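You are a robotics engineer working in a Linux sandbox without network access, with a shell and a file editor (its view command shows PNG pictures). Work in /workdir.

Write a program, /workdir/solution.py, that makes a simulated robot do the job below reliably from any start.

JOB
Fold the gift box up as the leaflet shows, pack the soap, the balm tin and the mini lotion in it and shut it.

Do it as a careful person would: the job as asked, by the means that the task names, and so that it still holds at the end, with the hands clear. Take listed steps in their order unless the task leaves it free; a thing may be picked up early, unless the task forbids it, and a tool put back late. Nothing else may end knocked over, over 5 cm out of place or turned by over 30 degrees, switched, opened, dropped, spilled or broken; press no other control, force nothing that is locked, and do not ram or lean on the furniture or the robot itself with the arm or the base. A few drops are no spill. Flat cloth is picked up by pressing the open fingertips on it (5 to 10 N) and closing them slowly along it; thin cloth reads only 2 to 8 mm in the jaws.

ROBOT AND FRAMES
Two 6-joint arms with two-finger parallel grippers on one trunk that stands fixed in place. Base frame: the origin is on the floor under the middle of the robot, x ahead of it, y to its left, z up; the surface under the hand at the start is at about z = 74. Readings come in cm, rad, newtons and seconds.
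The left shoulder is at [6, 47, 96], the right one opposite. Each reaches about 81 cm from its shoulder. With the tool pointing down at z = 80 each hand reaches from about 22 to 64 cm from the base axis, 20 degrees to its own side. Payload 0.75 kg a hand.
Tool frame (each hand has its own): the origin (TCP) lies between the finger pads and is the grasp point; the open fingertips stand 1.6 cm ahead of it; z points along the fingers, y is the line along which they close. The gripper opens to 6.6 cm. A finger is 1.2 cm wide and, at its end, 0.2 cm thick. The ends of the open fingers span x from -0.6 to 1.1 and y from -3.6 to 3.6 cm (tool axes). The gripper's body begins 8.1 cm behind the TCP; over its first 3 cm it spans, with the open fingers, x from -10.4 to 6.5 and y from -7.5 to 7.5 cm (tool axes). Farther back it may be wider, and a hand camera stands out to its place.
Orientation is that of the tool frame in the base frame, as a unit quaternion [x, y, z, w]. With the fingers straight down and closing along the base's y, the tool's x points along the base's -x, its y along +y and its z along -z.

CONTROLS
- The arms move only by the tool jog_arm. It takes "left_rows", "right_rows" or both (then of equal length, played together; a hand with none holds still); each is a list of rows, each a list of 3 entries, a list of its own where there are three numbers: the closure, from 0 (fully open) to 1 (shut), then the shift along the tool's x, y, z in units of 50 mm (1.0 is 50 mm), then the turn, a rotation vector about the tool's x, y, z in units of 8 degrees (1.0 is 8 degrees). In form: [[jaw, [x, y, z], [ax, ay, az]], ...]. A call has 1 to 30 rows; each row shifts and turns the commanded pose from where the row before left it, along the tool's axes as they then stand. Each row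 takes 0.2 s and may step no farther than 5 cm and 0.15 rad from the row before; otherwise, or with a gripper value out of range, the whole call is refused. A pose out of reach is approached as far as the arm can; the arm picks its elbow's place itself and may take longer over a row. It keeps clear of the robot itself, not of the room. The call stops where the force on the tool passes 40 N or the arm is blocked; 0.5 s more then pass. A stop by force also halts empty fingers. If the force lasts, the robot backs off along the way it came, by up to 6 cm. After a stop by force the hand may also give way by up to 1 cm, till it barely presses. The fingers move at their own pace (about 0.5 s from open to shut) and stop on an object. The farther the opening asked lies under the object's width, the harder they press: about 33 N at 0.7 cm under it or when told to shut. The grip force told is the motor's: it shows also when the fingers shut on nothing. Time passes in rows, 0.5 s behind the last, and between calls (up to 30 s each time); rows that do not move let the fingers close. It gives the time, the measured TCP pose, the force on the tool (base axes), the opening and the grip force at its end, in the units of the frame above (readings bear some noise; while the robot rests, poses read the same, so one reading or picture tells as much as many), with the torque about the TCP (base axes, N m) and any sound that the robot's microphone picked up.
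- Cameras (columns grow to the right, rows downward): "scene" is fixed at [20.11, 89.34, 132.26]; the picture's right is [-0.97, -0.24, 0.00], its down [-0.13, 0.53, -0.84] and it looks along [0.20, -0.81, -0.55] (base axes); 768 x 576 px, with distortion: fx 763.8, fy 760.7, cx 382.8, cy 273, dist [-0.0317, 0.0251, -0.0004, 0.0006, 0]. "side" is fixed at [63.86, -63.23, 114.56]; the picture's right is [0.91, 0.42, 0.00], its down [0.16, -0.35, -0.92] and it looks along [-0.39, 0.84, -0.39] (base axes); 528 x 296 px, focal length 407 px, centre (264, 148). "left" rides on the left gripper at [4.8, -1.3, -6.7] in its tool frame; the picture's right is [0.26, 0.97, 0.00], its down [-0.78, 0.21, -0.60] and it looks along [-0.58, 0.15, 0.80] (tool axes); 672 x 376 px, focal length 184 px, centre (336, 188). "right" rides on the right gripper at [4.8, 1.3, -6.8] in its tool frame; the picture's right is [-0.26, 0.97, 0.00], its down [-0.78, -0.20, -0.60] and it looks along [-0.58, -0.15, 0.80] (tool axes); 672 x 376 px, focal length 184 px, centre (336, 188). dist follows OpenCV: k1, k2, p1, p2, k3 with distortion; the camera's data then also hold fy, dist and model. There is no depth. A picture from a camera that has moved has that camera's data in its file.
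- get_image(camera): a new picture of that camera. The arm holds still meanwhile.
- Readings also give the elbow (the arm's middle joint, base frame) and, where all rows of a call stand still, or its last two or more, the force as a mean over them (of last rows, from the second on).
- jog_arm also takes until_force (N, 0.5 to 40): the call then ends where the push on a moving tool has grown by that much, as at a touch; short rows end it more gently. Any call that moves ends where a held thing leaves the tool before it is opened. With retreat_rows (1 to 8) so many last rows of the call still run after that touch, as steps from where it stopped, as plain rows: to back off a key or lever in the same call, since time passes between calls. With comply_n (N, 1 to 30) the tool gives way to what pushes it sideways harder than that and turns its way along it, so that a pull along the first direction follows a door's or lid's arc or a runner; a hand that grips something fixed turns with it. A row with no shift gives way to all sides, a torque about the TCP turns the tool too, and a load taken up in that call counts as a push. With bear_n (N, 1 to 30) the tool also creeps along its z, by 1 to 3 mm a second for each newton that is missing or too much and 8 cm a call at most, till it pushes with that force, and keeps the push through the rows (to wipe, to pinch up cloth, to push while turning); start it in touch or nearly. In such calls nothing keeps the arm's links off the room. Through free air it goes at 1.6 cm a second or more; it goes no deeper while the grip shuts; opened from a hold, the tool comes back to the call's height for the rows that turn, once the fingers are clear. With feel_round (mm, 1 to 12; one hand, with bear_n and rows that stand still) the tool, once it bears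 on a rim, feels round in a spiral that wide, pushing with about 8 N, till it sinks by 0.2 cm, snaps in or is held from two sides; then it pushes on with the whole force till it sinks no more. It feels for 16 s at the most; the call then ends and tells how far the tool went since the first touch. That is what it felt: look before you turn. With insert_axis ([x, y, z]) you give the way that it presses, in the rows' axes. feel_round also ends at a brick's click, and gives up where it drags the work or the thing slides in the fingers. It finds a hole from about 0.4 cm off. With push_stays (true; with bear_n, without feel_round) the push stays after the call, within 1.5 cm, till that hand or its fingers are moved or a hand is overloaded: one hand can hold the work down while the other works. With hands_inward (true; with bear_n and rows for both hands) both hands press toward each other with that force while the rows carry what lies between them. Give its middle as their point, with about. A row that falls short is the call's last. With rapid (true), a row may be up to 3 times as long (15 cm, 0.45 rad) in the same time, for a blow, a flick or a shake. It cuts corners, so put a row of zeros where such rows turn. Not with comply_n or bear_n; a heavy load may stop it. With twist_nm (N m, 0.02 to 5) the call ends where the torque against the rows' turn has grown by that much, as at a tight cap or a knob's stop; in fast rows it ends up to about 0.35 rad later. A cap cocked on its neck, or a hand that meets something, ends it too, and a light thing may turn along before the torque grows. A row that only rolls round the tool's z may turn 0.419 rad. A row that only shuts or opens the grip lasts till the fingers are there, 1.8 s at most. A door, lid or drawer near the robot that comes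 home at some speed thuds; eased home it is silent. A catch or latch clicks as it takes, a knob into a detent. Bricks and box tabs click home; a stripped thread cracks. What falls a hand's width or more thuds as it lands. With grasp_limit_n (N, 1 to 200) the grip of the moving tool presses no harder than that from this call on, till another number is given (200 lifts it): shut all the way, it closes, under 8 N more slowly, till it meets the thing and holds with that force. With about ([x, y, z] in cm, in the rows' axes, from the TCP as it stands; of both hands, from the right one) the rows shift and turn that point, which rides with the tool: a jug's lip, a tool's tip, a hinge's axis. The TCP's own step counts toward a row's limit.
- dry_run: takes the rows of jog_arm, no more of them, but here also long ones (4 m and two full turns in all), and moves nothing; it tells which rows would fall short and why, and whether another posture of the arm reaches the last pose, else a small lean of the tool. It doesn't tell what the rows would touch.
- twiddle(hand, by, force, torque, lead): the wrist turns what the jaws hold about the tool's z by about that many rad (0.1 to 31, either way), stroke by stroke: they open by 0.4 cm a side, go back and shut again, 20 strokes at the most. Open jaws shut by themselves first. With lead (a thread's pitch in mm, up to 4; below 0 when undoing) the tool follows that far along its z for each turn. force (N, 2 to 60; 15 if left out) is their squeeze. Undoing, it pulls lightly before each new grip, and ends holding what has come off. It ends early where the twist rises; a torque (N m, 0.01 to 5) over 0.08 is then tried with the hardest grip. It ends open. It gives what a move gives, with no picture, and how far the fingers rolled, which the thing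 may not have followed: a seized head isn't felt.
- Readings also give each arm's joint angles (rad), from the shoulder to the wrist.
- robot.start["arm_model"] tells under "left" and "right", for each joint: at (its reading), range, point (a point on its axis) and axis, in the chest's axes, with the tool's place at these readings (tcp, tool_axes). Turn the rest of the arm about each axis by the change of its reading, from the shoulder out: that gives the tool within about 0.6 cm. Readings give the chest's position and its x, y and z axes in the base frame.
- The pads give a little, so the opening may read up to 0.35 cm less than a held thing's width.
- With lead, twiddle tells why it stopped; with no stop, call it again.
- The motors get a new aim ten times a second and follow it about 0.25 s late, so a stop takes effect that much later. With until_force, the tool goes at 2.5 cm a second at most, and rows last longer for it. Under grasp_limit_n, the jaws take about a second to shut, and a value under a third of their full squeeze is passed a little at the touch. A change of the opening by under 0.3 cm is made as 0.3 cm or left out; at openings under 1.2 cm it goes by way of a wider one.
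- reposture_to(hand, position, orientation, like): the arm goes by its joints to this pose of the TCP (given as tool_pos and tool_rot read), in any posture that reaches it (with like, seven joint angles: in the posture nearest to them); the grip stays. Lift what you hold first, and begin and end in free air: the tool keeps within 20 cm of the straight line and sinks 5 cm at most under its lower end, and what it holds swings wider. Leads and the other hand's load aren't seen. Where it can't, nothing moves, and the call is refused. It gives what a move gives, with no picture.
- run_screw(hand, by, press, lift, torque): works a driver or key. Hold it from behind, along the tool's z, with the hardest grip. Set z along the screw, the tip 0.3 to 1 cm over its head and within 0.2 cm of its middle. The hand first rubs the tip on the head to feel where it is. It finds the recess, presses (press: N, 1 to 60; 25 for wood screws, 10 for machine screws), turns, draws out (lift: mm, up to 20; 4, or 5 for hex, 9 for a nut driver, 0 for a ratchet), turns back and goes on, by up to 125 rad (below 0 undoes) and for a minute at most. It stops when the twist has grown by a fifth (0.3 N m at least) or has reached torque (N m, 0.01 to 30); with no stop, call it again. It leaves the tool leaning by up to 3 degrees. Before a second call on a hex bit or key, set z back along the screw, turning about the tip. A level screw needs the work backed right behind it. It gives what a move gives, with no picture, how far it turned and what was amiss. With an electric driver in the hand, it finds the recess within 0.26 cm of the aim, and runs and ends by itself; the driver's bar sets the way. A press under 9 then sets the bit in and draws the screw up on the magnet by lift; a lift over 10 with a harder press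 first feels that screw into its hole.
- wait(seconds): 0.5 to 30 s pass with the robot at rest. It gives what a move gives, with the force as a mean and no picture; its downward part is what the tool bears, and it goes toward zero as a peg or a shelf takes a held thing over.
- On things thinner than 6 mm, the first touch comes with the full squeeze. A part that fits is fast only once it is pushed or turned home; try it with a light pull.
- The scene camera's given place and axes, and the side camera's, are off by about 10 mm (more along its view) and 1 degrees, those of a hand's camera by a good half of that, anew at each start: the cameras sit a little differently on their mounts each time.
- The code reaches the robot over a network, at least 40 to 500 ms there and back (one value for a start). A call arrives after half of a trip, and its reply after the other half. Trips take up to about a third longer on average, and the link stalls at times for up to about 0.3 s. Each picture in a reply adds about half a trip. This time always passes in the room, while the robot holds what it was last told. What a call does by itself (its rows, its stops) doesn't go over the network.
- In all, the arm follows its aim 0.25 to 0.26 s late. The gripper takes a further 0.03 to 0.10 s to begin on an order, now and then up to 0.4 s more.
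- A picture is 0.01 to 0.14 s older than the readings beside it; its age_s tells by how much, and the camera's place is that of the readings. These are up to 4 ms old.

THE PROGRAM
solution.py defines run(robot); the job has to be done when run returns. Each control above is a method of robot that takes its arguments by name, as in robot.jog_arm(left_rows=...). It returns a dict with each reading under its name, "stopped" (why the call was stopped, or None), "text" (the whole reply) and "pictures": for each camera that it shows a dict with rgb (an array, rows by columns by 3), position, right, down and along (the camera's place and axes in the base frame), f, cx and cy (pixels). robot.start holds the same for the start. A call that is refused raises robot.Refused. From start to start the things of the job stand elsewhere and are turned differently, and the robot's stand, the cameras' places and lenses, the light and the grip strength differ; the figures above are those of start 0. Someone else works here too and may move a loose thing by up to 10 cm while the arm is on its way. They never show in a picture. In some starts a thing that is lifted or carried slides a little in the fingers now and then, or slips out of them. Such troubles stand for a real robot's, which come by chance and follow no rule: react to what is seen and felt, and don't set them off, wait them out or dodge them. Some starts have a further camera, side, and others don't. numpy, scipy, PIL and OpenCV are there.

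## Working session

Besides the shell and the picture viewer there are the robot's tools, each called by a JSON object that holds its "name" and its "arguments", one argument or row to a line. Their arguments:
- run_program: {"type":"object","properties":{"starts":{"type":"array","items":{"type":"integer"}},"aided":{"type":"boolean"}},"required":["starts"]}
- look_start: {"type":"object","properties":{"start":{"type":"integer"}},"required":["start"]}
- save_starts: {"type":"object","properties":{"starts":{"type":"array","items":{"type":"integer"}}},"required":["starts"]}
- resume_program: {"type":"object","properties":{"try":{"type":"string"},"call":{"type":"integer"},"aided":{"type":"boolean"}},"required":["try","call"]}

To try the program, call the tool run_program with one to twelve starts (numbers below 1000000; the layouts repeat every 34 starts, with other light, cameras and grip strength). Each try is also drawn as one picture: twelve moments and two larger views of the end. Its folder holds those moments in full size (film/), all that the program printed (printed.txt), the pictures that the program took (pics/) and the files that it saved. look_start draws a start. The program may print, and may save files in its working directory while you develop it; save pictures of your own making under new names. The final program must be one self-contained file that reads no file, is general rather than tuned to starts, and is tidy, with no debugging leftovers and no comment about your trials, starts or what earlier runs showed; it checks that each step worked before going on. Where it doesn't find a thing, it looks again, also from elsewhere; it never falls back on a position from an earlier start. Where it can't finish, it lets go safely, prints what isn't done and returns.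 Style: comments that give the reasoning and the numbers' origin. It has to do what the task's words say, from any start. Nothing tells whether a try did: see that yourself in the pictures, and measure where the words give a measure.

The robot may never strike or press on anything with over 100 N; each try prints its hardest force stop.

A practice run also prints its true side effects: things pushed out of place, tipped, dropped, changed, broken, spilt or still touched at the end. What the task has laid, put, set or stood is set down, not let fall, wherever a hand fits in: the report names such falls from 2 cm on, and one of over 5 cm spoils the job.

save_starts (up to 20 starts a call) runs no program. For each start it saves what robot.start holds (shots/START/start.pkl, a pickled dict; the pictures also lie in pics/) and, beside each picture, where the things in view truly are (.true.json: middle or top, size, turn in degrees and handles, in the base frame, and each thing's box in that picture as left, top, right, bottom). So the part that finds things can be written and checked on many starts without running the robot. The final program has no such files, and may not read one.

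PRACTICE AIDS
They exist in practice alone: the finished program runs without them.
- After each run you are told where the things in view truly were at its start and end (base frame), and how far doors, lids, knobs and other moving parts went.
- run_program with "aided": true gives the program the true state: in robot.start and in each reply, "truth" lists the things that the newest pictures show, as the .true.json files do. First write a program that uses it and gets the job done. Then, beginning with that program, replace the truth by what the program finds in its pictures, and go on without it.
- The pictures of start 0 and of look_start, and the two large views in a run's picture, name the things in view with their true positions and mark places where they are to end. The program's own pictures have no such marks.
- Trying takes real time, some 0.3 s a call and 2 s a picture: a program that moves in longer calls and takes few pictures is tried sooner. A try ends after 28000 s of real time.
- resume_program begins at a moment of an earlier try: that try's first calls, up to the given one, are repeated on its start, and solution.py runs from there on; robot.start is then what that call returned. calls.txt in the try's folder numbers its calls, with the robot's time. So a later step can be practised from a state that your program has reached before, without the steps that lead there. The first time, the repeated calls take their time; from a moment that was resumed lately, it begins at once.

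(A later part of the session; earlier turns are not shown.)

```bash
cd /workdir; cat src/3_moving.py; cat dev/debug.py
```

```text
# ------------------------------------------------------------------------------------------------ moving

class Arm:
    """Turns true poses and wished-for forces into rows for jog_arm.

    The joints are springs with friction. Each is commanded beyond its goal: by its sag, by its friction in the
    direction it last moved, by what it missed at its last rest in free air, and by the twist that makes the force.
    """
    FRICTION = V(0.0028, 0.013, 0.007, 0.0045, 0.003, 0.0055)       # rad, from the lag of the joint readings
    STIFFNESS = V(88, 250, 220, 50, 80, 15)                         # N m per rad, from their lag under load
    SHOULDER_END = 1.21                                             # rad, just short of the second joint's range

    def __init__(self, hand, reply, world):
        self.hand, self.world = hand, world
        self.tip, self.missed = TIP, np.zeros(6)
        self.read(reply)
        self.opening = min(self.width, OPEN)
        self.restart(self.q + self.sag(self.q))

    def read(self, reply):
        self.q, self.width = joints(self.hand, reply), reply[self.hand + '_gripper_width']
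        self.posture = reply[self.hand + '_joint angles']

    def restart(self, command, play=0):
        """Drop what is queued and go on from where the arm is, with this as the robot's present command."""
        self.rows, self.play, self.force = [], play + np.zeros(6), np.zeros(3)
        self.meant, self.command, self.sent = self.q, command, command

    def sag(self, q):
        """Gravity's share of the lag; at the shoulder it grows as the upper arm leans out."""
        return self.missed + V(0, -0.0062 - 0.028 * math.sin(q[1] + ELBOW_SKEW), -0.0065, 0, -0.003, 0)

    def errors(self):
        i = World.AT[self.hand]
        return self.world.x[i:i + 6], self.world.x[i + 6:i + 9]

    def pose(self, q):
        """The TCP's true place and orientation at these joint readings."""
        offsets, shift = self.errors()
        p, R, _ = forward(self.hand, q + offsets)
        return p + shift, R

    def solve(self, point, R, tip=TIP):
        offsets, shift = self.errors()
        q = inverse(self.hand, point - R @ tip - shift, R)
        if q is None:
            raise Bumped(f'the {self.hand} hand falls short')
        return q - offsets

    def reaches(self, point, R):
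        """With room to spare to the ends of the joints' ranges, and with the wrist not straight."""
        try:
            q = self.solve(point, R)
        except Bumped:
            return False
        return q[1] < 1.18 and q[2] < 2.85 and 0.3 < q[4] < 2.05 and abs(q[[3, 5]]).max() < 2.8

    def aim(self, q):
        """Queue the rows to the joints q, each with the command that it leaves."""
        self.play = np.clip(self.play + (q - self.meant) / 0.002, -1, 1)
        _, R, J = forward(self.hand, q)
        free = q + self.sag(q) + self.FRICTION * self.play
        twist = J.T @ np.r_[self.force, np.cross(R @ self.tip, self.force)] / 100 / self.STIFFNESS
        if twist[1] > 0:        # far out, the arm presses only as hard as the shoulder's range allows
            twist *= np.clip((self.SHOULDER_END - free[1]) / twist[1], 0, 1)
        for n in itertools.count(1):
            commands = np.linspace(self.command, free + twist, n + 1)
            poses = [forward(self.hand, command) for command in commands]
            steps = V(*[((p1 - p0) @ R0, Rotation.from_matrix(R0.T @ R1).as_rotvec())
                        for (p0, R0, _), (p1, R1, _) in zip(poses, poses[1:])])
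            if (np.linalg.norm(steps, axis=2) < (4.9, 0.148)).all():        # a row's limits are 5 cm and 0.15 rad
                break
        self.meant, self.command = q, commands[-1]
        self.rows += [([self.closure(), (shift / 5).tolist(), (np.degrees(w) / 8).tolist()], command)
                      for (shift, w), command in zip(steps, commands[1:])]

    def closure(self):
        return float(np.clip(1 - self.opening / OPEN, 0, 1))

    def take(self, n):
        """The next n rows off the queue, filled up with rows that stand still."""
        rows = []
        for row, self.sent in self.rows[:n]:
            rows.append(row)
        del self.rows[:n]
        return rows + (n - len(rows)) * [[self.closure(), [0, 0, 0], [0, 0, 0]]]

    def line(self, point, R, tip, force, opening=None, n=None, step=2.5):
        """Straight to the point, with the orientation, the force and the opening blended along the way."""
        p, R0 = self.pose(self.meant)
        start, force0, opening0, self.tip = p + R0 @ tip, self.force, self.opening, tip
        w = Rotation.from_matrix(R0.T @ R).as_rotvec()
        n = n or max(1, math.ceil(max(norm(point - start) / step, norm(w) / 0.13, norm(force - force0) / 5)))
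        for u in np.arange(1, n + 1) / n:
            self.force = force0 + (force - force0) * u
            self.opening = opening0 if opening is None else opening0 + (opening - opening0) * u
            self.aim(self.solve(start + (point - start) * u, R0 @ turn(w * u), tip))

    def travel(self, point, R, tip=TIP, opening=None, pace=1):
        """By the joints, so that the wrist never winds up, but not sinking under the straight line."""
        q0, q1 = self.meant, self.solve(point, R, tip)
        p, R0 = self.pose(q0)
        start, self.tip, self.force = p + R0 @ tip, tip, np.zeros(3)
        self.opening = self.opening if opening is None else opening
        n = int(max(norm(point - start) / 4, abs(q1 - q0).max() / 0.14) / pace) + 1
        for u in np.arange(1, n + 1) / n:
            q = q0 + (q1 - q0) * u
            p, R = self.pose(q)
            sunk = (start + (point - start) * u - p - R @ tip)[2]
            q[1] -= max(sunk, 0) / norm((p - SHOULDER[self.hand])[:2])
            self.aim(q)

    def settle(self):
        """At rest in free air, what is left of the error is taken off all later commands."""
        if norm(self.pose(self.q)[0] - self.pose(self.meant)[0]) > 2.2:     # more than sag and friction explain
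            raise Bumped(f'the {self.hand} hand is held up')
        self.missed += (self.meant - self.q) * np.where(abs(self.play) > 0.9, 1, 0.5)


class Hands:
    """Both arms and the cameras. Points, orientations and forces are in the box frame (origin, axes B)."""

    def __init__(self, robot):
        self.robot, self.world = robot, World(robot.start)
        self.left, self.right = self.arms = [Arm(hand, robot.start, self.world) for hand in SHOULDER]
        self.origin, self.B = self.world.box()
        self.cameras = ['scene', 'left']        # those that the box is followed with
        self.pinching = None        # the arm that has the box by a wall
        self.doubts = {}            # the creases being worked, each with the angles that it may stand at
        self.clicks = 0             # of tabs going home, as heard so far
        self.last_known = {}        # per thing, where it was last seen or held

    def base(self, point):
        return self.origin + self.B @ point

    def local(self, point):
        return (point - self.origin) @ self.B

    def at(self, arm, tip=None, measured=False):
        """Where a point of the tool is meant to be once the queued rows have run, or where it is now."""
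        p, R = arm.pose(arm.q if measured else arm.meant)
        return self.local(p + R @ (arm.tip if tip is None else tip))

    def attitude(self, arm):
        return self.B.T @ arm.pose(arm.meant)[1]

    def to(self, arm, point=None, R=None, tip=None, force=(0, 0, 0), **how):
        """Queue a straight move; what is left out stays as it is, but for the force."""
        tip = arm.tip if tip is None else tip
        arm.line(self.base(self.at(arm, tip) if point is None else point),
                 self.B @ (self.attitude(arm) if R is None else R), tip, self.B @ force, **how)

    def go(self, settle=False, **options):
        """Play the queued rows of both arms together."""
        moving = [arm for arm in self.arms if arm.rows]
        while any(arm.rows for arm in moving):
            n = min(30, max(len(arm.rows) for arm in moving))
            reply = self.robot.jog_arm(**{arm.hand + '_rows': arm.take(n) for arm in moving}, **options)
            self.clicks += reply['text'].count('click')
            for arm in self.arms:
                arm.read(reply)
                if reply['stopped']:        # the robot then takes the measured poses of both arms as its commands
                    arm.restart(arm.q)
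            if reply['stopped'] or 'out of reach' in reply['text']:
                raise Bumped(reply['stopped'] or 'out of reach')
        for arm in moving * settle:
            arm.settle()

    def up(self, arm, z=9):
        """Queue a lift to the height z, drawing in if need be. A push is eased off first, or it drags the card."""
        if arm.force.any():
            self.to(arm, tip=TIP)
            self.to(arm, self.at(arm) + EZ * 0.4, n=2)
        point, R = self.at(arm, TIP), self.B @ self.attitude(arm)
        if point[2] < z:
            point[2] = z
            wrist = self.base(point) - R @ (TIP + HAND * EZ) - SHOULDER[arm.hand]
            spare = math.sqrt(59**2 - wrist[2]**2) - norm(wrist[:2])        # the arm is 60.6 long up to the wrist
            self.to(arm, point + min(spare, 0) * unit(wrist * (1, 1, 0)) @ self.B, tip=TIP)

    def over(self, arm, point, R, tip=TIP, opening=None, z=9):
        """Go to a point from above, by way of the height z; the last 1.5 cm with the error just measured."""
        self.up(arm, z)
        x, y, _ = self.at(arm, TIP)
        if arm is self.left and x * point[0] < -9 and min(y, point[1]) < 4:
            arm.travel(self.base((0, 6, z)), self.B @ R, tip, opening)      # round the right hand
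        arm.travel(self.base((*point[:2], max(z, point[2] + 1.5))), self.B @ R, tip, opening)
        for above in (1.5, 0):
            self.to(arm, point + EZ * above)
            self.go(settle=True)

    def hold(self, arm, x, y, R, force):
        """Press the card on the table with the shut fingers, unless they do so already."""
        if not arm.force.any() or norm(self.at(arm)[:2] - (x, y)) > 1.5:
            self.over(arm, (x, y, 1.1), R, lowest_tip(R), 0)
            self.to(arm, (x, y, CARD), force=-EZ * force)
            self.go()

    def release(self, arm, opening=2.6, z=9, back=5):
        """Queue: open the fingers a little and draw them out along their own length."""
        self.to(arm, opening=max(opening, arm.opening), n=3)
        self.to(arm, self.at(arm) - back * self.attitude(arm)[:, 2])
        self.up(arm, z)
        if arm is self.pinching:
            self.pinching = None
            self.world.moved(1, 3)
            self.origin, self.B = self.world.box()

    def park(self, arm, z=12):
        """Up and aside, out of the other hand's way and the scene camera's view of the box."""
        self.up(arm, z)
        arm.travel(V(32, 40 if arm is self.left else -22, 98), DOWN)
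        self.go(settle=True)

    def rebase(self, arm):
        """Rows only add to the robot's command, which is unknown at first and after a stop: give it a whole pose."""
        arm.missed = np.zeros(6)
        command = arm.q + arm.sag(arm.q) + arm.FRICTION * arm.play
        p, R, _ = forward(arm.hand, command)
        with contextlib.suppress(self.robot.Refused):       # then the readings are all there is to go by
            arm.read(self.robot.reposture_to(hand=arm.hand, position=p.tolist(), like=list(arm.posture),
                                             orientation=Rotation.from_matrix(R).as_quat().tolist()))
        arm.restart(command, arm.play)

    def let_go(self):
        """After a mishap the hands open and leave: the higher one first, while the other keeps the card down."""
        for arm in self.arms:
            arm.restart(arm.sent)
        for arm in sorted(self.arms, key=lambda arm: -self.at(arm, TIP)[2]):
            z = 20 if arm is self.left else 12
            for _ in range(3):
                try:
                    self.to(arm, opening=min(arm.width + 1.5, OPEN), n=3)
                    self.go(grasp_limit_n=200)
                    self.release(arm, z=z, back=5 * (self.at(arm)[2] < z))
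                    self.go()
                    self.rebase(arm)
                    break
                except Bumped:
                    arm.restart(arm.sent)

    # ---------------------------------------------------------------------------------------------- looking

    def picture(self, name):
        return self.world.view(name, self.robot.get_image(camera=name))

    def overlook(self, x=0):
        """The left hand high over the box, from where it sees all of it."""
        self.up(self.left, 22)
        self.left.travel(self.origin + rz(self.world.yaw) @ V(x, 12, 25), rz(self.world.yaw) @ lean(0, 22), TIP, OPEN)
        self.go(settle=True)

    def glance(self, cm, degrees, doubts, lost=False):
        """Fit the model to new pictures, given how far the box may have moved. Tells whether they fitted."""
        world, cams = self.world, [self.picture(name) for name in self.cameras]
        if self.at(self.left)[2] > 20:      # the better view comes first: from there the hand sees all of the box
            cams.reverse()
        world.moved(cm, degrees, held=self.pinching is not None)
        fitted = world.explain(cams, doubts, lost and any(world.find_box(cam, 15, 45) for cam in cams) or cm > 1)
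        if fitted:
            self.origin, self.B = world.box()
        return fitted

    def look(self, cm=0.5, degrees=2, **rests):
        """See how the box stands; rests are the angles to try for further creases than those being worked.

        If nothing fits, an arm may hide it. Else someone has moved it: the hands clear the view and it is searched for.
        """
        doubts, busy = {**rests, **self.doubts}, [arm for arm in self.arms if arm.force.any() or arm is self.pinching]
        if self.glance(cm, degrees, doubts):
            return
        if self.left not in busy:
            self.overlook(-3)
            if self.glance(cm, degrees, doubts):
                return
        for aside in (0, -8, 6):
            self.let_go()
            self.park(self.right)
            self.overlook(aside)
            if self.glance(cm, degrees, doubts, lost=True):
                if busy:
                    raise Bumped('the hands had to let go')
                return
        raise Stuck('the box is not to be seen')

    # Fingertip places, leans and headings that spread over the postures used later, clear of all that is on the table.
    SURVEY = {
        'left': [(40, 20, 90, 0, 0, 180), (44, 16, 82, 10, 25, 270), (32, 14, 84, -7, 36, 270),
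                 (34, 20, 81, 0, 30, 180), (38, 30, 84, 0, 20, 90), (48, 18, 84, -15, -10, 20),
                 (42, 32, 82, 15, -10, 90), (48, 24, 82, -20, 0, 180)],
        'right': [(36, 0, 90, 0, -15, 180), (40, 8, 82, -25, -30, 200), (38, 10, 82, -15, -42, 270),
                  (42, 6, 86, -5, -40, 270), (30, 4, 81, 12, -25, 270), (36, 6, 84, -15, -25, 100),
                  (40, 4, 84, -30, -10, 180), (32, 8, 82, 0, -35, 180)]}

    def calibrate(self, arm):
        """Look at the flat blank from each survey pose, and tell whether most of the pictures fitted."""
        good = 0
        for x, y, z, lean_x, lean_y, heading in self.SURVEY[arm.hand]:
            arm.travel(V(x, y, z), lean(lean_x, lean_y, rz(heading) @ EX), TIP, OPEN)
            self.go(settle=True)
            good += self.world.fit(self.picture(arm.hand), World.WIDE[0 if good < 3 else 3:])
        self.park(arm)
        return good >= 6

    def sight_blank(self, arm, y):
        """A first fit, by the scene camera or, since an arm may stand in its way, by a hand from over the table."""
        self.world.forget()
        if arm:
            arm.travel(V(36, y, 101), lean(-12, 0, -EX), TIP, OPEN)
            self.go(settle=True)
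        cam = self.picture(arm.hand if arm else 'scene')
        seen = self.world.find_box(cam, 35, 180) and self.world.fit(cam, World.WIDE[1:])
        self.origin, self.B = self.world.box()
        if arm:
            self.park(arm)
        return seen

    def survey(self):
        """Find the blank and learn the errors of arms and cameras; anew if it hasn't lain still meanwhile."""
        world = self.world
        for arm in (self.right, self.left):
            self.rebase(arm)
            self.park(arm)
        for eye in ((None, 0), (self.left, 14), (self.right, 0), (self.left, 26), (None, 0)):
            if self.sight_blank(*eye) and all(self.calibrate(arm) for arm in self.arms):
                if not world.fit(self.picture('scene'), World.WIDE[2:] if eye[0] else World.NEAR):
                    if not eye[0]:
                        continue
                    self.cameras = ['right', 'left']        # the scene camera sees too little of the box
                world.calibrating = False
                self.origin, self.B = world.box()
                return
        raise Stuck('the blank is not to be seen')



# ================================================================ development only
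import sys, pickle, base64
np.set_printoptions(precision=2, suppress=True, linewidth=200)
_log = open('log.txt', 'w')
def log(*a): print(*a, file=_log, flush=True)
RESUME = None
D = dict(calls=0, T={}, t0=None, step=0, text='', t=0)
def _short(n): return 'gw' if n == 'far_wing' else ''.join(w[0] for w in n.split('_'))
_f = lambda v, d=1: ','.join(f'{x:.{d}f}' for x in v)
class Spy:
    def __init__(s, r): s.r, s.start, s.Refused = r, r.start, r.Refused; s.note(r.start)
    def note(s, r):
        D['t'] = r.get('t', D['t'])
        for t in D['T'].values(): t['old'] = 1
        for t in r.get('truth') or []:
            D['T'][t['name'].replace('gift box ', '').replace('right', 'far').replace('left', 'near').replace('lid wing', 'wing').replace('tuck ', '').replace('lid flap', 'flap').replace('balm ', '').replace('mini ', '').replace(' ', '_')] = dict(t)
    def __getattr__(s, n):
        def call(**k):
            r = getattr(s.r, n)(**k); D['calls'] += 1; s.note(r); D['last'] = r if n != 'get_image' else D.get('last')
            D['text'] += ' '.join(l for l in r['text'].split('\n') if l and not l.startswith(('t:', 't ', 'left_', 'right_', 'chest', 'left joints', 'right joints', 'stops so'))) if n != 'get_image' else ''
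            return r
        return call
def _truth(j):
    T = D['T']
    if 'gift_box' not in T: return ''
    b = T['gift_box']; e = V(*b['centre'][:2], b['yaw']) - V(*j.origin[:2], j.world.yaw)
    if D['t0'] is not None: e -= D['t0']
    return _f(e) + (f" T{b['tilt']}" if b['tilt'] else '') + ' ' + ' '.join(f"{_short(n)}={t['now']:.0f}" + '?' * t.get('old', 0) for n, t in sorted(T.items()) if 'now' in t and abs(t['now']) > 2.5)
def _who():
    f = sys._getframe(2); names = []
    while f and len(names) < 2:
        if f.f_code.co_name not in ('act', '<lambda>', '_go', '_look', '_repeat', 'repeat', 'fold'): names.append(f.f_code.co_name)
        f = f.f_back
    return '<'.join(names)
_go0, _look0, _repeat0, _fit0, _find0, _pg0 = Hands.go, Hands.look, Folder.repeat, World.fit, find_good, Job.pack_good
def _go(s, settle=False, **k):
    arms = [a for a in s.arms if a.rows]; who = _who(); goal = {a: a.meant for a in arms}; err = ''
    try: return _go0(s, settle, **k)
    except Bumped as e: err = f' BUMPED {e}'; raise
    finally:
        if arms and (err or D['text'] or settle and max(norm(a.pose(a.q)[0] - a.pose(goal[a])[0]) for a in arms) > 1.3 or not who.startswith(('over<', 'park', 'overlook', 'calibrate'))):
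            out = f"#{D['calls']} {who}"
            for a in arms:
                now = s.at(a, measured=True); p, R = a.pose(goal[a])
                out += f" {a.hand[0]} {_f(now)} e {_f(now - (p + R @ a.tip - s.origin) @ s.B)} F {_f(V(*D['last'][a.hand + '_contact_force']) @ s.B, 0)}" + (f" w{a.width:.2f}" if a.width < 6.4 else '') + (f" g{D['last'][a.hand + '_grip_force']:.0f}" if 0.5 < a.width < 1.5 else '')
            log(out, '|', _truth(s), D['text'][:300], err)
        D['text'] = ''
def _fit(w, cam, *a):
    ok = _fit0(w, cam, *a); D['fits'] = D.get('fits', '') + (cam['name'][0].upper() if ok else cam['name'][0] + '!'); return ok
_ex0 = World.explain
def _explain(w, cams, doubts, wide):
    pickle.dump(dict(x=w.x, P=w.P, mount=w.mount, doubts=doubts, wide=wide, T=D['T'], t0=D['t0'], cams=[{k: v for k, v in c.items() if k != 'tone'} for c in cams]), open(f"ex{D['calls']}.pkl", 'wb'))
    return _ex0(w, cams, doubts, wide)
World.explain = _explain
def _look(s, *a, **k):
    D['fits'] = ''
    try: _look0(s, *a, **k)
    finally:
        W = s.world; T = D['T']; bad = [f"{_short(n)}{W.angle(n) - T[n]['now']:+.0f}" for n in CREASES if n in T and not T[n].get('old') and abs(W.angle(n) - T[n]['now']) > 4]
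        log(f"#{D['calls']} LOOK {D['fits']} at {_f((*s.origin[:2], W.yaw))}", ' '.join(f'{_short(n)}={W.angle(n):.0f}' for n in (s.doubts or CREASES) if isinstance(n, str) if s.doubts or abs(W.angle(n)) > 2.5), 'OFF ' + ' '.join(bad) if bad else '', '|', _truth(s))
_cb0 = Job.check_box
def _cb(s):
    D['fits'] = ''
    try: _cb0(s)
    finally:
        if '!' in D['fits']: log(f"#{D['calls']} CHECK {D['fits']}")
Job.check_box = _cb
def _findgood(cam, name, around, span, *a):
    r = _find0(cam, name, around, span, *a); t = D['T'].get(name)
    if span < 2 or span > 2 and r is not None: log(f"#{D['calls']} FIND {name} {cam['name']} span {span} z {around[2]:.1f}", 'none' if r is None else f'{_f(r[0])} yaw {r[1]:.0f}', f"| {_f(V(*t['centre']) - V(*(D['t0'][:2] if D['t0'] is not None else (0, 0)), 0))} yaw {t['yaw']} T{t.get('tilt')}{'?' * t.get('old', 0)}" if t else '')
    return r
def _save(j, tag, more=None):
    W = j.world
    pickle.dump(dict(x=W.x, P=W.P, mount=W.mount, cal=W.calibrating, arms=[{k: v for k, v in a.__dict__.items() if k != 'world'} for a in j.arms], origin=j.origin, B=j.B,
                     pinch=j.pinching and j.pinching.hand, attrs={k: v for k, v in j.__dict__.items() if k not in ('robot', 'world', 'left', 'right', 'arms', 'pinching')}, D={k: v for k, v in D.items() if k != 'last'}, more=more), open(f"{tag}{D['calls']}.pkl", 'wb'))
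def _repeat(s, what, tries, done, act):
    def act2(): _save(s, 'w'); log(f"-- #{D['calls']} t={D['t']:.0f} try: {what}"); return act()
    return _repeat0(s, what, tries, done, act2)
def _pg(s, name):
    if D.get('skip') and name != D['skip']: return
    D['skip'] = name; _save(s, 'w'); D['skip'] = None; log(f"-- #{D['calls']} t={D['t']:.0f} pack {name}"); return _pg0(s, name)
_fb0 = find_body
def find_body(cams, name, poses, around, span, level=False):
    r = _fb0(cams, name, poses, around, span, level); t = D['T'].get(name)
    if t:
        pickle.dump(dict(cams=[{k: v for k, v in c.items() if k != 'tone'} for c in cams], T=t, t0=D['t0'], name=name, around=around, poses=poses, span=span, level=level), open(f"b{D['calls']}.pkl", 'wb'))
    log(f"#{D['calls']} BODY {name} n{len(cams)} sc {r[0]:.2f} {_f(r[1])} T{np.degrees(np.arccos(min(1, abs(r[2][2, 2])))):.0f}", f"| {_f(V(*t['centre']) - V(*D['t0'][:2], 0))} T{t['tilt']}{'?' * t.get('old', 0)}" if t else '')
    return r
_pic0 = Hands.picture
def _pic(s, name):
    cam = _pic0(s, name)
    if s.STEPS[D['step']] == 'pack': pickle.dump(dict(cam={k: v for k, v in cam.items() if k != 'tone'}, T={n: D['T'].get(n) for n in GOODS}, t0=D['t0']), open(f"g{D['calls']}.pkl", 'wb'))
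    return cam
Hands.picture = _pic
Hands.go, Hands.look, Folder.repeat, World.fit, find_good, Job.pack_good = _go, _look, _repeat, _fit, _findgood, _pg
STOP = None
def run(robot):
    import traceback
    if RESUME:
        S = pickle.loads(base64.b64decode(RESUME)); D.update(S['D']); robot = Spy(robot)
        job = Job.__new__(Job); W = job.world = World.__new__(World); W.x, W.P, W.mount, W.calibrating = S['x'], S['P'], S['mount'], S['cal']
        job.robot, job.origin, job.B = robot, S['origin'], S['B']; job.left, job.right = job.arms = [Arm.__new__(Arm), Arm.__new__(Arm)]
        for a, d in zip(job.arms, S['arms']): a.__dict__.update(d, world=W)
        job.cameras = ['scene', 'left']; job.clicks = 0; job.last_known = {}; job.__dict__.update(S['attrs']); job.pinching = S['pinch'] and getattr(job, S['pinch'])
    else:
        robot = Spy(robot); job = Job(robot)
    for k, step in list(enumerate(job.STEPS))[D['step']:]:
        if step == STOP: break
        D['step'] = k; _save(job, 'w'); log(f"== #{D['calls']} t={D['t']:.0f} {step}")
        try:
            getattr(job, step)()
            if step == 'survey':
                x = job.world.x
                if 'gift_box' in D['T']: D['t0'] = V(*D['T']['gift_box']['centre'][:2], 0) - V(*job.origin[:2], 0)
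                log('cal', D['fits'], np.degrees(x[:6]).round(1), np.degrees(x[15:21]).round(1), D['t0'], _f((*job.origin[:2], job.world.yaw)))
        except (Stuck, Bumped, robot.Refused) as trouble:
            log('STOPPED', step, repr(trouble), [f'{f.name}:{f.lineno}' for f in traceback.extract_tb(trouble.__traceback__)][-4:]); job.let_go(); print('stopped at', step, trouble); return
    log('FINISHED', f"t={D['t']:.0f}", _truth(job)); print('finished')
```

```bash
cd /workdir; cat src/5_job.py
```

```text
# ---------------------------------------------------------------------------------------- packing and shutting

class Job(Folder):
    # Side by side, each with its length along X. They leave room for a finger beside each, and keep 1 cm from the
    # side walls and the front wall, where the wings and the flap come down.
    PLACES = {'soap': (-3.2, -1.4), 'tin': (4.4, -1.4), 'lotion': (0.5, 3.7)}
    STAND = (39, 17.5, 15)          # the box's place and heading, which leave bare table before it
    RELAY = V(35, 1.5, TABLE)       # where the hands pass things on if it is free: before the box, in reach of both
    GRIP = 0.7      # height of the fingertips over what a thing lies on
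    # For things at the end of the reach, the mildest first: the hand's lean along the thing and across it, and a
    # skew of the jaws, which turn the thing as they shut.
    GRIPS = sorted(itertools.product(range(-40, 41, 8), range(-12, 13, 6), range(-36, 37, 12)),
                   key=lambda grip: np.abs(grip) @ (1, 3, 1.5))

    def sweep(self, arm, y, leans):
        """Pictures of the table round y. The fingers leave only a strip of the view free, so the hand pans outward."""
        self.up(arm, 21)
        for outward in leans:
            arm.travel(V(38, y, 95), lean(-outward, 0, -EX), TIP, OPEN)
            self.go(settle=True)
            yield self.picture(arm.hand)

    def views(self, point):
        """Pictures of one place from both hands, each leaning toward its shoulder, and from the scene camera."""
        cams = []
        for arm, other, leans in ((self.left, self.right, (5, 30)), (self.right, self.left, (15, 35))):
            self.park(other, 19)
            way = unit((SHOULDER[arm.hand] - point) * (1, 1, 0))
            for R in (frame(-EZ * cosd(angle) - way * sind(angle), way) for angle in leans):
                if arm.reaches(point - 23 * R[:, 2], R):
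                    self.up(arm, 19)
                    arm.travel(point - 23 * R[:, 2], R, TIP, OPEN)
                    self.go(settle=True)
                    cams.append(self.picture(arm.hand))
        self.park(self.right)
        return cams + [self.picture('scene')]

    def read_labels(self, name):
        """The point under a thing that lies label up, and its heading, looked for from place to place; or None."""
        for arm, y in ((self.right, -8), (self.left, 14), (self.right, -28), (self.left, 34)):
            self.park(self.left if arm is self.right else self.right)
            for cam in self.sweep(arm, y, (20, 0, 38)):
                if found := find_lying(cam, name, V(44, y), 26):
                    return found
            if found := find_lying(self.picture('scene'), name, V(44, 0), 40):
                return found
        return None

    def search(self, name, places):
        """A thing's middle and axes, however it lies, where it shows best of these places; or None."""
        sure = 0.25 if name == 'tin' else 0.6       # see find_body
        best = (0.6 * sure,)
        for point in (V(x, y, TABLE) for x, y in places):
            cams = self.views(point)
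            body = find_body(cams, name, self.world.poses(self.world.x), point, 10)
            best = max(best, body, key=lambda body: body[0])
            if best[0] > sure:
                break
            # Near the leaflet the colours tell little; a label that two views put in one place lies flat there.
            labels = filter(None, (find_lying(cam, name, point, 10) for cam in cams))
            for (under, yaw), (again, _) in itertools.combinations(labels, 2):
                if norm(under - again) < 0.6:
                    return under + EZ * GOODS[name][0][2] / 2, rz(yaw)
        return best[1:] or None

    def locate(self, name):
        """The point under a thing and its heading. One that stands on edge is first laid flat."""
        for _ in range(5):
            body = name in self.last_known and self.search(name, [self.last_known.pop(name)[:2]])
            if not body and (found := self.read_labels(name)):
                return found
            body = body or self.search(name, itertools.product((34, 49), (17, 0, -17, 34)))
            if not body:
                raise Stuck(f'the {name} is not to be seen')
            middle, axes = body
            if abs(axes[2, 2]) > cosd(45):      # let go at that slant, it falls flat by itself
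                under = V(*middle[:2], max(TABLE, middle[2] - GOODS[name][0][2] / 2))
                return under, math.degrees(math.atan2(axes[1, 0], axes[0, 0]))
            self.shove(name, middle, axes, 2)
        raise Stuck(f'the {name} does not lie flat')

    def inside(self, point, margin=0):
        x, y, _ = self.local(point)
        return abs(x) < HALF_X + margin and abs(y) < HALF_Y + margin

    def leeway(self, point, way):
        """How far it is from a point to a wall, going this way: 9 at most. Between its ears the back is open."""
        steps = np.arange(0, 9, 0.1)
        x, y, _ = self.local(point + steps[:, None] * way).T
        hollow = (abs(x) < 8.5) & (y > -6.15) & ((y < 6.4) | (abs(x) < 2.6))
        return steps[(abs(x) < 8.8) & (y > -7.05) & (y < 6.7) & ~hollow].min(initial=9)

    def hemmed_in(self, name, under, R):
        """Whether a wall is in the way of the open fingers, whose outer faces slope by 23 degrees."""
        need = GOODS[name][0][1] / 2 + 0.4 + math.tan(math.radians(23)) * max(0, TABLE + FRONT - 1.3 - under[2])
        return any(self.leeway(under + x * R[:, 0], y * R[:, 1]) < need for x in (-0.9, 0.9) for y in (-1, 1))

    def shove(self, name, middle, axes, k):
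        """Push a thing along its axis k, by its upper edge, so that it comes off a wall or falls flat."""
        way = unit(axes[:, k] * (1, 1, 0))
        way = max(way, -way, key=lambda w: self.leeway(middle, w) + 0.01 * w @ (self.RELAY - middle))
        body = skin(name)[0] @ axes.T
        depth, top = -(body @ way).min(), middle[2] + body[:, 2].max()
        gap = self.leeway(middle, -way) - depth
        if gap >= 2:                                # the shut fingers push, their leading face upright
            opening, leans, behind, sink, push = 0, (-15, 0), depth + 0.9, 1.1, 3
        elif top > TABLE + 4.4:                     # as high as the wall: a finger on its top draws it over
            opening, leans, behind, sink, push = 0, (0, -15), -0.4, 0, 3.5
        elif gap > 0.9 and self.inside(middle):     # a push would take the box along, so the jaws spread the gap
            opening, leans, behind, sink, push = 0, (20, 10), depth + gap - 0.5, 0.9, 1
        else:                                       # astride the wall, one finger wedges down between the two
            opening, leans, behind, sink, push = OPEN, (8, 0, -10), depth + gap, 1.3, 3
        start = V(*middle[:2], top - sink) - behind * way
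        stances = [(arm, frame(-EZ * cosd(angle) - way * sind(angle), side * np.cross(EZ, way)))
                   for angle in leans for arm in self.arms for side in (1, -1)]
        arm, R = next(((arm, R) for arm, R in stances
                       if all(arm.reaches(start + (along - opening / 2) * way, R) for along in (0, push))),
                      (self.right, self.B @ self.reaching(self.right, self.local(start))))
        self.park(self.right if arm is self.left else self.left)
        above = V(*start[:2], max(top + 0.5, TABLE + 4.2))      # if it can, the finger meets the wall from the side
        self.over(arm, self.local(above + 0.5 * way), self.B.T @ R, TIP + EY * np.sign(R[:, 1] @ way) * opening / 2,
                  opening, 12)
        self.to(arm, self.local(above), n=2)
        self.to(arm, self.local(start), force=-3 * EZ, step=0.6)
        self.to(arm, self.local(start + push * way), force=-3 * EZ, opening=opening or 2 * (push == 1), n=6)
        self.up(arm, 10)
        self.go()
        self.last_known[name] = middle + 3 * way
        self.look_at_lid()

    def turn_lengthwise(self, name, under, yaw):
        """Far out, the hand has to lean, and can then grip only what points toward the shoulder.

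        A fingertip pushes the thing's farther end outward; it pivots a fifth of its length short of its middle.
        """
        arm, (length, width, _) = self.right, GOODS[name][0]
        outward, along = unit((under - SHOULDER['right']) * (1, 1, 0)), rz(yaw) @ EX
        along *= np.sign(along @ outward)
        sense = np.sign(np.cross(along, outward)[2])
        lever = (0.7 * length - 1) * along - (width / 2 + 1) * rz(90 * sense) @ along + 0.8 * EZ
        path = [self.local(under - 0.2 * length * along + rz(sense * angle) @ lever) for angle in range(0, 51, 10)]
        path = [(point, R) for point in path for R in [self.reaching(arm, point)]
                if arm.reaches(self.base(point), self.B @ R)]
        if name == 'tin' or along @ outward > cosd(25) or len(path) < 3:
            raise Stuck(f'the {name} is out of reach')
        self.over(arm, *path[0], lowest_tip(path[0][1]), 0)
        for pose in (*path[1:], path[-2]):
            self.to(arm, *pose, n=2)
        self.up(arm)
        self.go()

    def lies_packed(self, name, under, yaw):
        """On the floor, and clear of where the wings and the flap come down."""
        length, width, _ = GOODS[name][0]
        c, s = abs(cosd(yaw - self.world.yaw)), abs(sind(yaw - self.world.yaw))
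        half = V(length, width) / 2 if name == 'tin' else V(length * c + width * s, length * s + width * c) / 2
        middle = self.local(under)[:2]
        return under[2] < TABLE + 1 and all(middle - half > (-7.9, -5.4)) and all(middle + half < (7.9, 6.8))

    def bare_spot(self):
        """Bare table that both hands reach, with as much room round it as a thing and the open fingers need."""
        cams = [self.picture('scene'), *self.sweep(self.right, -2, (0, 20))]
        views = [top_view(cam, cam['tone'], V(38, 0, TABLE), 22, 0.5) for cam in cams]
        bare = np.any([is_table(cv2.blur(tone, (3, 3))) for tone, _ in views], 0)
        cells = views[0][1]
        if tin := find_lying(cams[1], 'tin', self.RELAY, 15):       # it is as green as the table
            bare &= np.linalg.norm(cells - tin[0], axis=2) > 3
        room = cv2.distanceTransform(bare.astype(np.uint8), cv2.DIST_L2, 5) * 0.5
        left, right = (np.linalg.norm((cells - shoulder)[..., :2], axis=2) for shoulder in SHOULDER.values())
        # The left hand has to stand upright there, and both have to keep off the robot's own platform.
        barred = (left > 57) | (right > 62) | (cells[..., 0] < 30)
        score = np.minimum(room, 6) - 0.05 * np.linalg.norm(cells - self.RELAY, axis=2) - 9 * barred
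        return cells.reshape(-1, 3)[score.argmax()]

    def plan(self, arm, name, under, yaw, goal):
        """The most upright grip that reaches both the thing and the goal: the hand's orientation at each, or None."""
        def reaches(point, R):
            return arm.reaches(point + self.GRIP * EZ, R) and arm.reaches(point + 7 * EZ, R)

        def bearing(point):
            return math.degrees(math.atan2(*(point - SHOULDER[arm.hand])[1::-1]))

        def twist(point, R):
            return abs(arm.solve(point + self.GRIP * EZ, R)[5])

        into_box = goal[2] > TABLE
        for along, across, skew in self.GRIPS[:1] if into_box else self.GRIPS:
            if (GOODS[name][0][1] + 1.2 * abs(sind(skew))) / cosd(skew) > OPEN - 1:
                continue
            pairs = []
            for heading in range(0, 360, 30) if name == 'tin' else (yaw, yaw + 180):
                pick = rz(heading + skew) @ rot(EX, across) @ rot(EY, along) @ DOWN
                puts = ([self.B @ DOWN, self.B @ rz(180) @ DOWN] if into_box
                        else [rz(bearing(goal) - bearing(under)) @ pick])
                pairs += [(pick, put) for put in puts if reaches(under, pick) and reaches(goal, put)]
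            if pairs:
                return min(pairs, key=lambda pair: (self.hemmed_in(name, under, pair[0]),
                                                    twist(under, pair[0]) + twist(goal, pair[1])))
        return None

    def hover(self, arm, name, under, R):
        """Go over a thing and look at it from close by."""
        self.over(arm, self.local(under + 6.2 * EZ), self.B.T @ R, TIP, OPEN)
        return self.spot(self.picture(arm.hand), name, under)

    def spot(self, cam, name, under):
        """Find a thing that lies flat where it is expected, by its label or else by its colours; or near by."""
        found = find_good(cam, name, under, 1.2, 0.65)
        if not found:
            mean, middle, axes = find_body([cam], name, self.world.poses(self.world.x), under, 2, level=True)
            if mean > 0.4:
                found = V(*middle[:2], under[2]), math.degrees(math.atan2(axes[1, 0], axes[0, 0]))
        found = found or find_lying(cam, name, under, 12)
        if found:
            self.last_known[name] = found[0]
        return found

    def lift_to(self, arm, point, R, height):
        self.up(arm, height)
        arm.travel(V(*point[:2], TABLE + height), R, pace=0.5)
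        self.go(settle=True)

    def lower(self, arm, point, R):
        self.over(arm, point, R, TIP, None, 0)
        if self.at(arm, measured=True)[2] > point[2] + 1:
            raise Bumped('something is in the way')

    def set_down(self, arm, point, R):
        self.lower(arm, point + 0.5 * EZ, R)
        self.to(arm, point, force=-2 * EZ)
        self.go()
        self.to(arm, opening=arm.width + 0.9, n=3)
        self.up(arm, 10)
        self.go()

    def check_box(self):
        """The box is still where it was. If it doesn't show, the left hand rises for a look and comes back."""
        was, (p, R) = self.origin, self.left.pose(self.left.meant)
        hidden = not self.glance(1, 3, {})
        if hidden:
            self.look_at_lid()
        if norm(self.origin - was) > 1.5:
            raise Bumped('the box has moved')
        if hidden:
            self.over(self.left, self.local(p + R @ TIP), self.B.T @ R, z=12)

    @staticmethod
    def check_grip(arm, name):
        if not -0.7 < arm.width - GOODS[name][0][1] < 1.2:
            raise Bumped(f'the {name} is not in the hand')

    def grasp(self, arm, name, point, R):
        """Take a thing across its width. Tells whether the fingers got down beside it."""
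        if self.inside(point, 4):       # there is little room
            self.to(arm, opening=GOODS[name][0][1] + 0.9, n=2)
        try:
            self.lower(arm, self.local(point), self.B.T @ R)
        except Bumped:
            self.let_go()
            return False
        self.to(arm, opening=0, n=4)
        self.go()
        self.check_grip(arm, name)
        return True

    def carry(self, arm, name, under, yaw, goal, pick, put):
        """Pick a thing up and set it down at goal; after a mishap, where it came from. Tells whether it went."""
        grip = EZ * max(self.GRIP, 0.2 + abs(pick[2, 1]) * OPEN / 2 + abs(pick[2, 0]) * 0.6)
        if not self.grasp(arm, name, under + grip, pick):
            self.shove(name, under + EZ * GOODS[name][0][2] / 2, rz(yaw), 0)
            return False
        # Gently and low, in case it slips out: 1.2 cm over the walls, or over the other things.
        height = self.local(under + grip)[2] + (6.2 if self.inside(under) or self.inside(goal) else 3.5)
        try:
            self.lift_to(arm, goal, put, height)
            self.check_grip(arm, name)
            self.set_down(arm, self.local(goal + grip), self.B.T @ put)
        except Bumped:
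            if arm.opening == 0 and arm.width > 2:
                arm.restart(arm.sent)
                self.lift_to(arm, under, pick, height)
                self.set_down(arm, self.local(under + grip), self.B.T @ pick)
            raise
        finally:
            self.last_known[name] = self.base(self.at(arm, measured=True))
        return True

    def advance(self, name, found):
        """Bring a thing one stage on. Gives where it is then seen, and whether it was set down in the box.

        Only the right hand reaches the board and only the left one stands upright over the box, so they relay.
        """
        left, right = self.arms
        goal = self.base((*self.PLACES[name], CARD))
        arm = left if self.plan(left, name, *found, goal) else right
        self.park(right if arm is left else left)
        if arm is right:
            goal = self.bare_spot()
        for _ in range(3):
            was, plan = found[0], self.plan(arm, name, *found, goal)
            if not plan:
                if arm is right:
                    self.turn_lengthwise(name, *found)
                return self.spot(self.picture(arm.hand), name, was), False
            if self.hemmed_in(name, was, plan[0]):
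                self.shove(name, was + EZ * GOODS[name][0][2] / 2, self.B if name == 'tin' else rz(found[1]), 1)
                return None, False
            found = self.hover(arm, name, was, plan[0])
            if not found:
                break
            plan = self.plan(arm, name, *found, goal)
            if plan and norm((found[0] - was)[:2]) < 1.5:
                if arm is left:
                    self.check_box()
                if not self.carry(arm, name, *found, goal, *plan):
                    return None, False
                if arm is left:
                    self.check_box()
                return self.spot(self.picture(arm.hand), name, goal), arm is left
        return found, False

    def pack_good(self, name):
        found = None
        for _ in range(12):
            try:
                self.stand_box(*self.STAND)
                found, boxed = self.advance(name, found or self.locate(name))
                if boxed and found and self.lies_packed(name, *found):
                    return
            except Bumped:
                found = None
                self.let_go()
                self.look_at_lid()

    def pack(self):
        """All three are looked at in the end; if one isn't in, those that lie off their places are packed anew."""
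        astray = list(GOODS)
        for _ in range(3):
            for name in astray:
                self.pack_good(name)
            self.up(self.left)
            self.left.travel(self.base((0, 2, 14)), self.B @ rz(90) @ DOWN, TIP, OPEN)
            self.go(settle=True)
            cam = self.picture('left')
            found = {name: self.spot(cam, name, self.base((*self.PLACES[name], CARD))) for name in GOODS}
            missing = [name for name in GOODS if not (found[name] and self.lies_packed(name, *found[name]))]
            if not missing:
                return
            astray = [name for name in GOODS
                      if name in missing or norm(self.local(found[name][0])[:2] - self.PLACES[name]) > 1]
        raise Stuck(f'the {missing[0]} is not in the box')

    # ---- shutting. Angles are the lid's against the table: 0 is wide open, 180 shut.

    @staticmethod
    def on_lid(angle, radius, gap=0, bent=0):
        """A point over the lid's outside. The back wall rises with the lid till it meets its ears, at 87."""
        return (V(0, HALF_Y, CARD / 2) + rot(EX, min(angle - bent, 87)) @ EY * BACK
                + rot(EX, angle) @ V(0, radius, -CARD / 2 - gap))

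    def lid_push(self, angle, start=45, back=0, bent=0):
        """The left hand's front finger on the lid, ever nearer its crease, which leaves room for the right hand.

        A lid that is bent already would fold on before the back wall rises, and land its wings on the ears:
        that one is pushed close to its crease till the wall is up.
        """
        radius = np.interp(angle - bent, *(((80, 92), (2, 5.3)) if bent else ((50, 145), (11.5, 5.3))))
        R = rot(EX, -np.interp(angle, (50, 90, 150, 168), (52, 44, 44, 38))) @ DOWN
        push = np.interp(angle - start, (0, 45), (0, 20)) / max(radius, 5.3)
        return dict(point=self.on_lid(angle, radius, 0, bent), R=R, tip=TIP - EY * np.sign(R[1, 1]) * 3.5,
                    force=rot(EX, angle) @ EZ * push - EY * back)

    def push_flap(self, lid, heading, force, gap=0, n=2):
        """The right fingertip on the flap, as far out as the front wall lets it.

        It pushes toward the lid's crease, so that the lid is neither drawn shut nor open.
        """
        edge, Q = self.on_lid(lid, LID, -CARD / 2), rot(EX, heading)
        point = edge + Q @ V(0, min(2.9, edge[2] - 6.3), -CARD / 2 - gap)
        self.to(self.right, point, tip=TIP - EX * np.interp(heading, (215, 235), (0, 0.6)),
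                force=force * unit(self.on_lid(lid, 0) - point), n=n)

    LID_HAND = lean(-10, -45)       # the right hand, leaning out of the lid's way

    def lower_lid(self):
        """The left hand brings the lid over till the wings dip in, while the right one holds the box back."""
        left, right = self.arms
        (_, along, normal), start, bent = self.lid(), self.lid_angle(), self.world.angle('lid')
        bent *= bent > 25
        first = self.lid_push(start, start, bent=bent)
        self.over(left, first['point'] + 4.5 * along - 2.5 * normal, first['R'], first['tip'], OPEN, 21)
        self.to(left, first['point'] - 2 * normal)
        self.go(settle=True)
        self.over(right, (0, -6.55, 5.8), self.LID_HAND, lowest_tip(self.LID_HAND), 0)
        self.to(right, (0, -6.55, 4.95), force=-18 * EZ)
        self.go()
        for share in np.linspace(0, 1, 13):
            self.to(left, **self.lid_push(start + (max(144, bent + 92) - start) * share, start, bent=bent), n=2)
            self.to(right, force=(0, np.interp(share, (0, 0.45, 0.75, 1), (1, 5, 5, 1)), -18), n=2)
        self.go()
        self.to(right)
        self.to(right, (0, -10, 7), n=3)
        self.go()

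    def tuck_flap(self, start):
        """The flap rests too far out to clear the front wall, so it is held past square while the lid goes down.

        The left hand's rear finger then stands behind the back wall and takes the push.
        """
        left, right = self.arms
        heading = start + self.world.angle('flap')
        self.to(left, **self.lid_push(start), n=5)
        self.to(right, (0, -11, 11))
        self.go(settle=True)
        self.push_flap(start, heading, 0, gap=1.2, n=None)
        self.go(settle=True)
        for share in np.linspace(0, 1, 6):
            self.push_flap(start, heading + (262 - heading) * share, 7 * share)
            self.to(left, **self.lid_push(start, back=4 * share), n=2)
        self.go()
        for angle in np.linspace(start, 166, 5)[1:]:        # at 163 the flap's edge passes the wall's top
            self.push_flap(angle, np.interp(angle, (150, 162), (262, 270)), 8, n=3)
            self.to(left, **self.lid_push(angle, back=5), n=3)
        self.go()
        self.to(right, (0, -8, 8))
        self.to(left, **self.lid_push(166), n=3)
        self.to(right, (0, -7.5, 10))
        self.to(right, self.on_lid(166, 11.3, 1.2), tip=lowest_tip(self.LID_HAND))
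        self.go()
        self.to(right, self.on_lid(166, 11.3))
        self.go()
        self.to(left, self.at(left) + (0, 1, 1.5), n=4)

    def press_lid(self):
        """Nothing stops the lid at the rim, so it is pressed only till it is level. Tells whether it got there."""
        right, level = self.right, self.on_lid(180, 11.5)
        for force in (1, 3, 5, 8):
            self.to(right, level, force=-force * EZ, n=6)
            self.go()
            above = self.at(right, measured=True)[2] - level[2]
            if above < 0.35 or above > 2.8:     # so high, the flap stands on the wall
                break
        self.robot.wait(seconds=5)
        self.up(right, 12)
        self.up(self.left, 14)
        self.go()
        return above < 0.6

    def lid_angle(self):
        return self.world.angle('back_wall') + self.world.angle('lid')

    def shut(self):
        level = False

        def act():
            nonlocal level
            if self.lid_angle() < 90:
                self.stand_box(*self.STAND)
            level, start = False, self.lid_angle()
            self.doubts = {'back_wall': between(32, 88), 'lid': between(0, 96)}
            if start < 140:
                self.lower_lid()
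            else:
                R = rot(EX, -40) @ DOWN
                self.over(self.left, self.on_lid(150, 5.3) + (0, 1, 1), R, TIP - EY * np.sign(R[1, 1]) * 3.5, OPEN, 14)
                self.over(self.right, (0, -11, 11), self.LID_HAND, TIP, 0, 11)
            self.tuck_flap(np.clip(start, 150, 163))
            level = self.press_lid()
            for crease, angle in (('back_wall', 87), ('lid', 92 if level else 77), ('flap', 88)):
                self.world.folded(crease, angle, 3)
            self.park(self.right)
            self.look_at_lid()

        self.park(self.right)
        self.look_at_lid()
        # The finger tells that the lid got level, the pictures that it stayed: they show that to about 8 degrees.
        self.repeat('the lid is not shut', 4, lambda: level and self.lid_angle() > 169, act)

    def clear(self):
        self.park(self.left, 22)
        self.park(self.right)

    STEPS = ('survey', 'place_blank', 'raise_sides', 'fold_ears', 'crease_front', 'roll_front', 'raise_back',
             'fold_lid_tabs', 'pack', 'shut', 'clear')


def run(robot):
    job = Job(robot)
    for k, step in enumerate(job.STEPS):
        try:
            getattr(job, step)()
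        except Exception as trouble:        # whatever it is, the hands must not stay on the box
            with contextlib.suppress(robot.Refused):
                job.let_go()
            print(f'Stopped: {trouble}. Not done: {", ".join(job.STEPS[k:]).replace("_", " ")}.')
            return
    print('The box is folded, packed and shut.')
```

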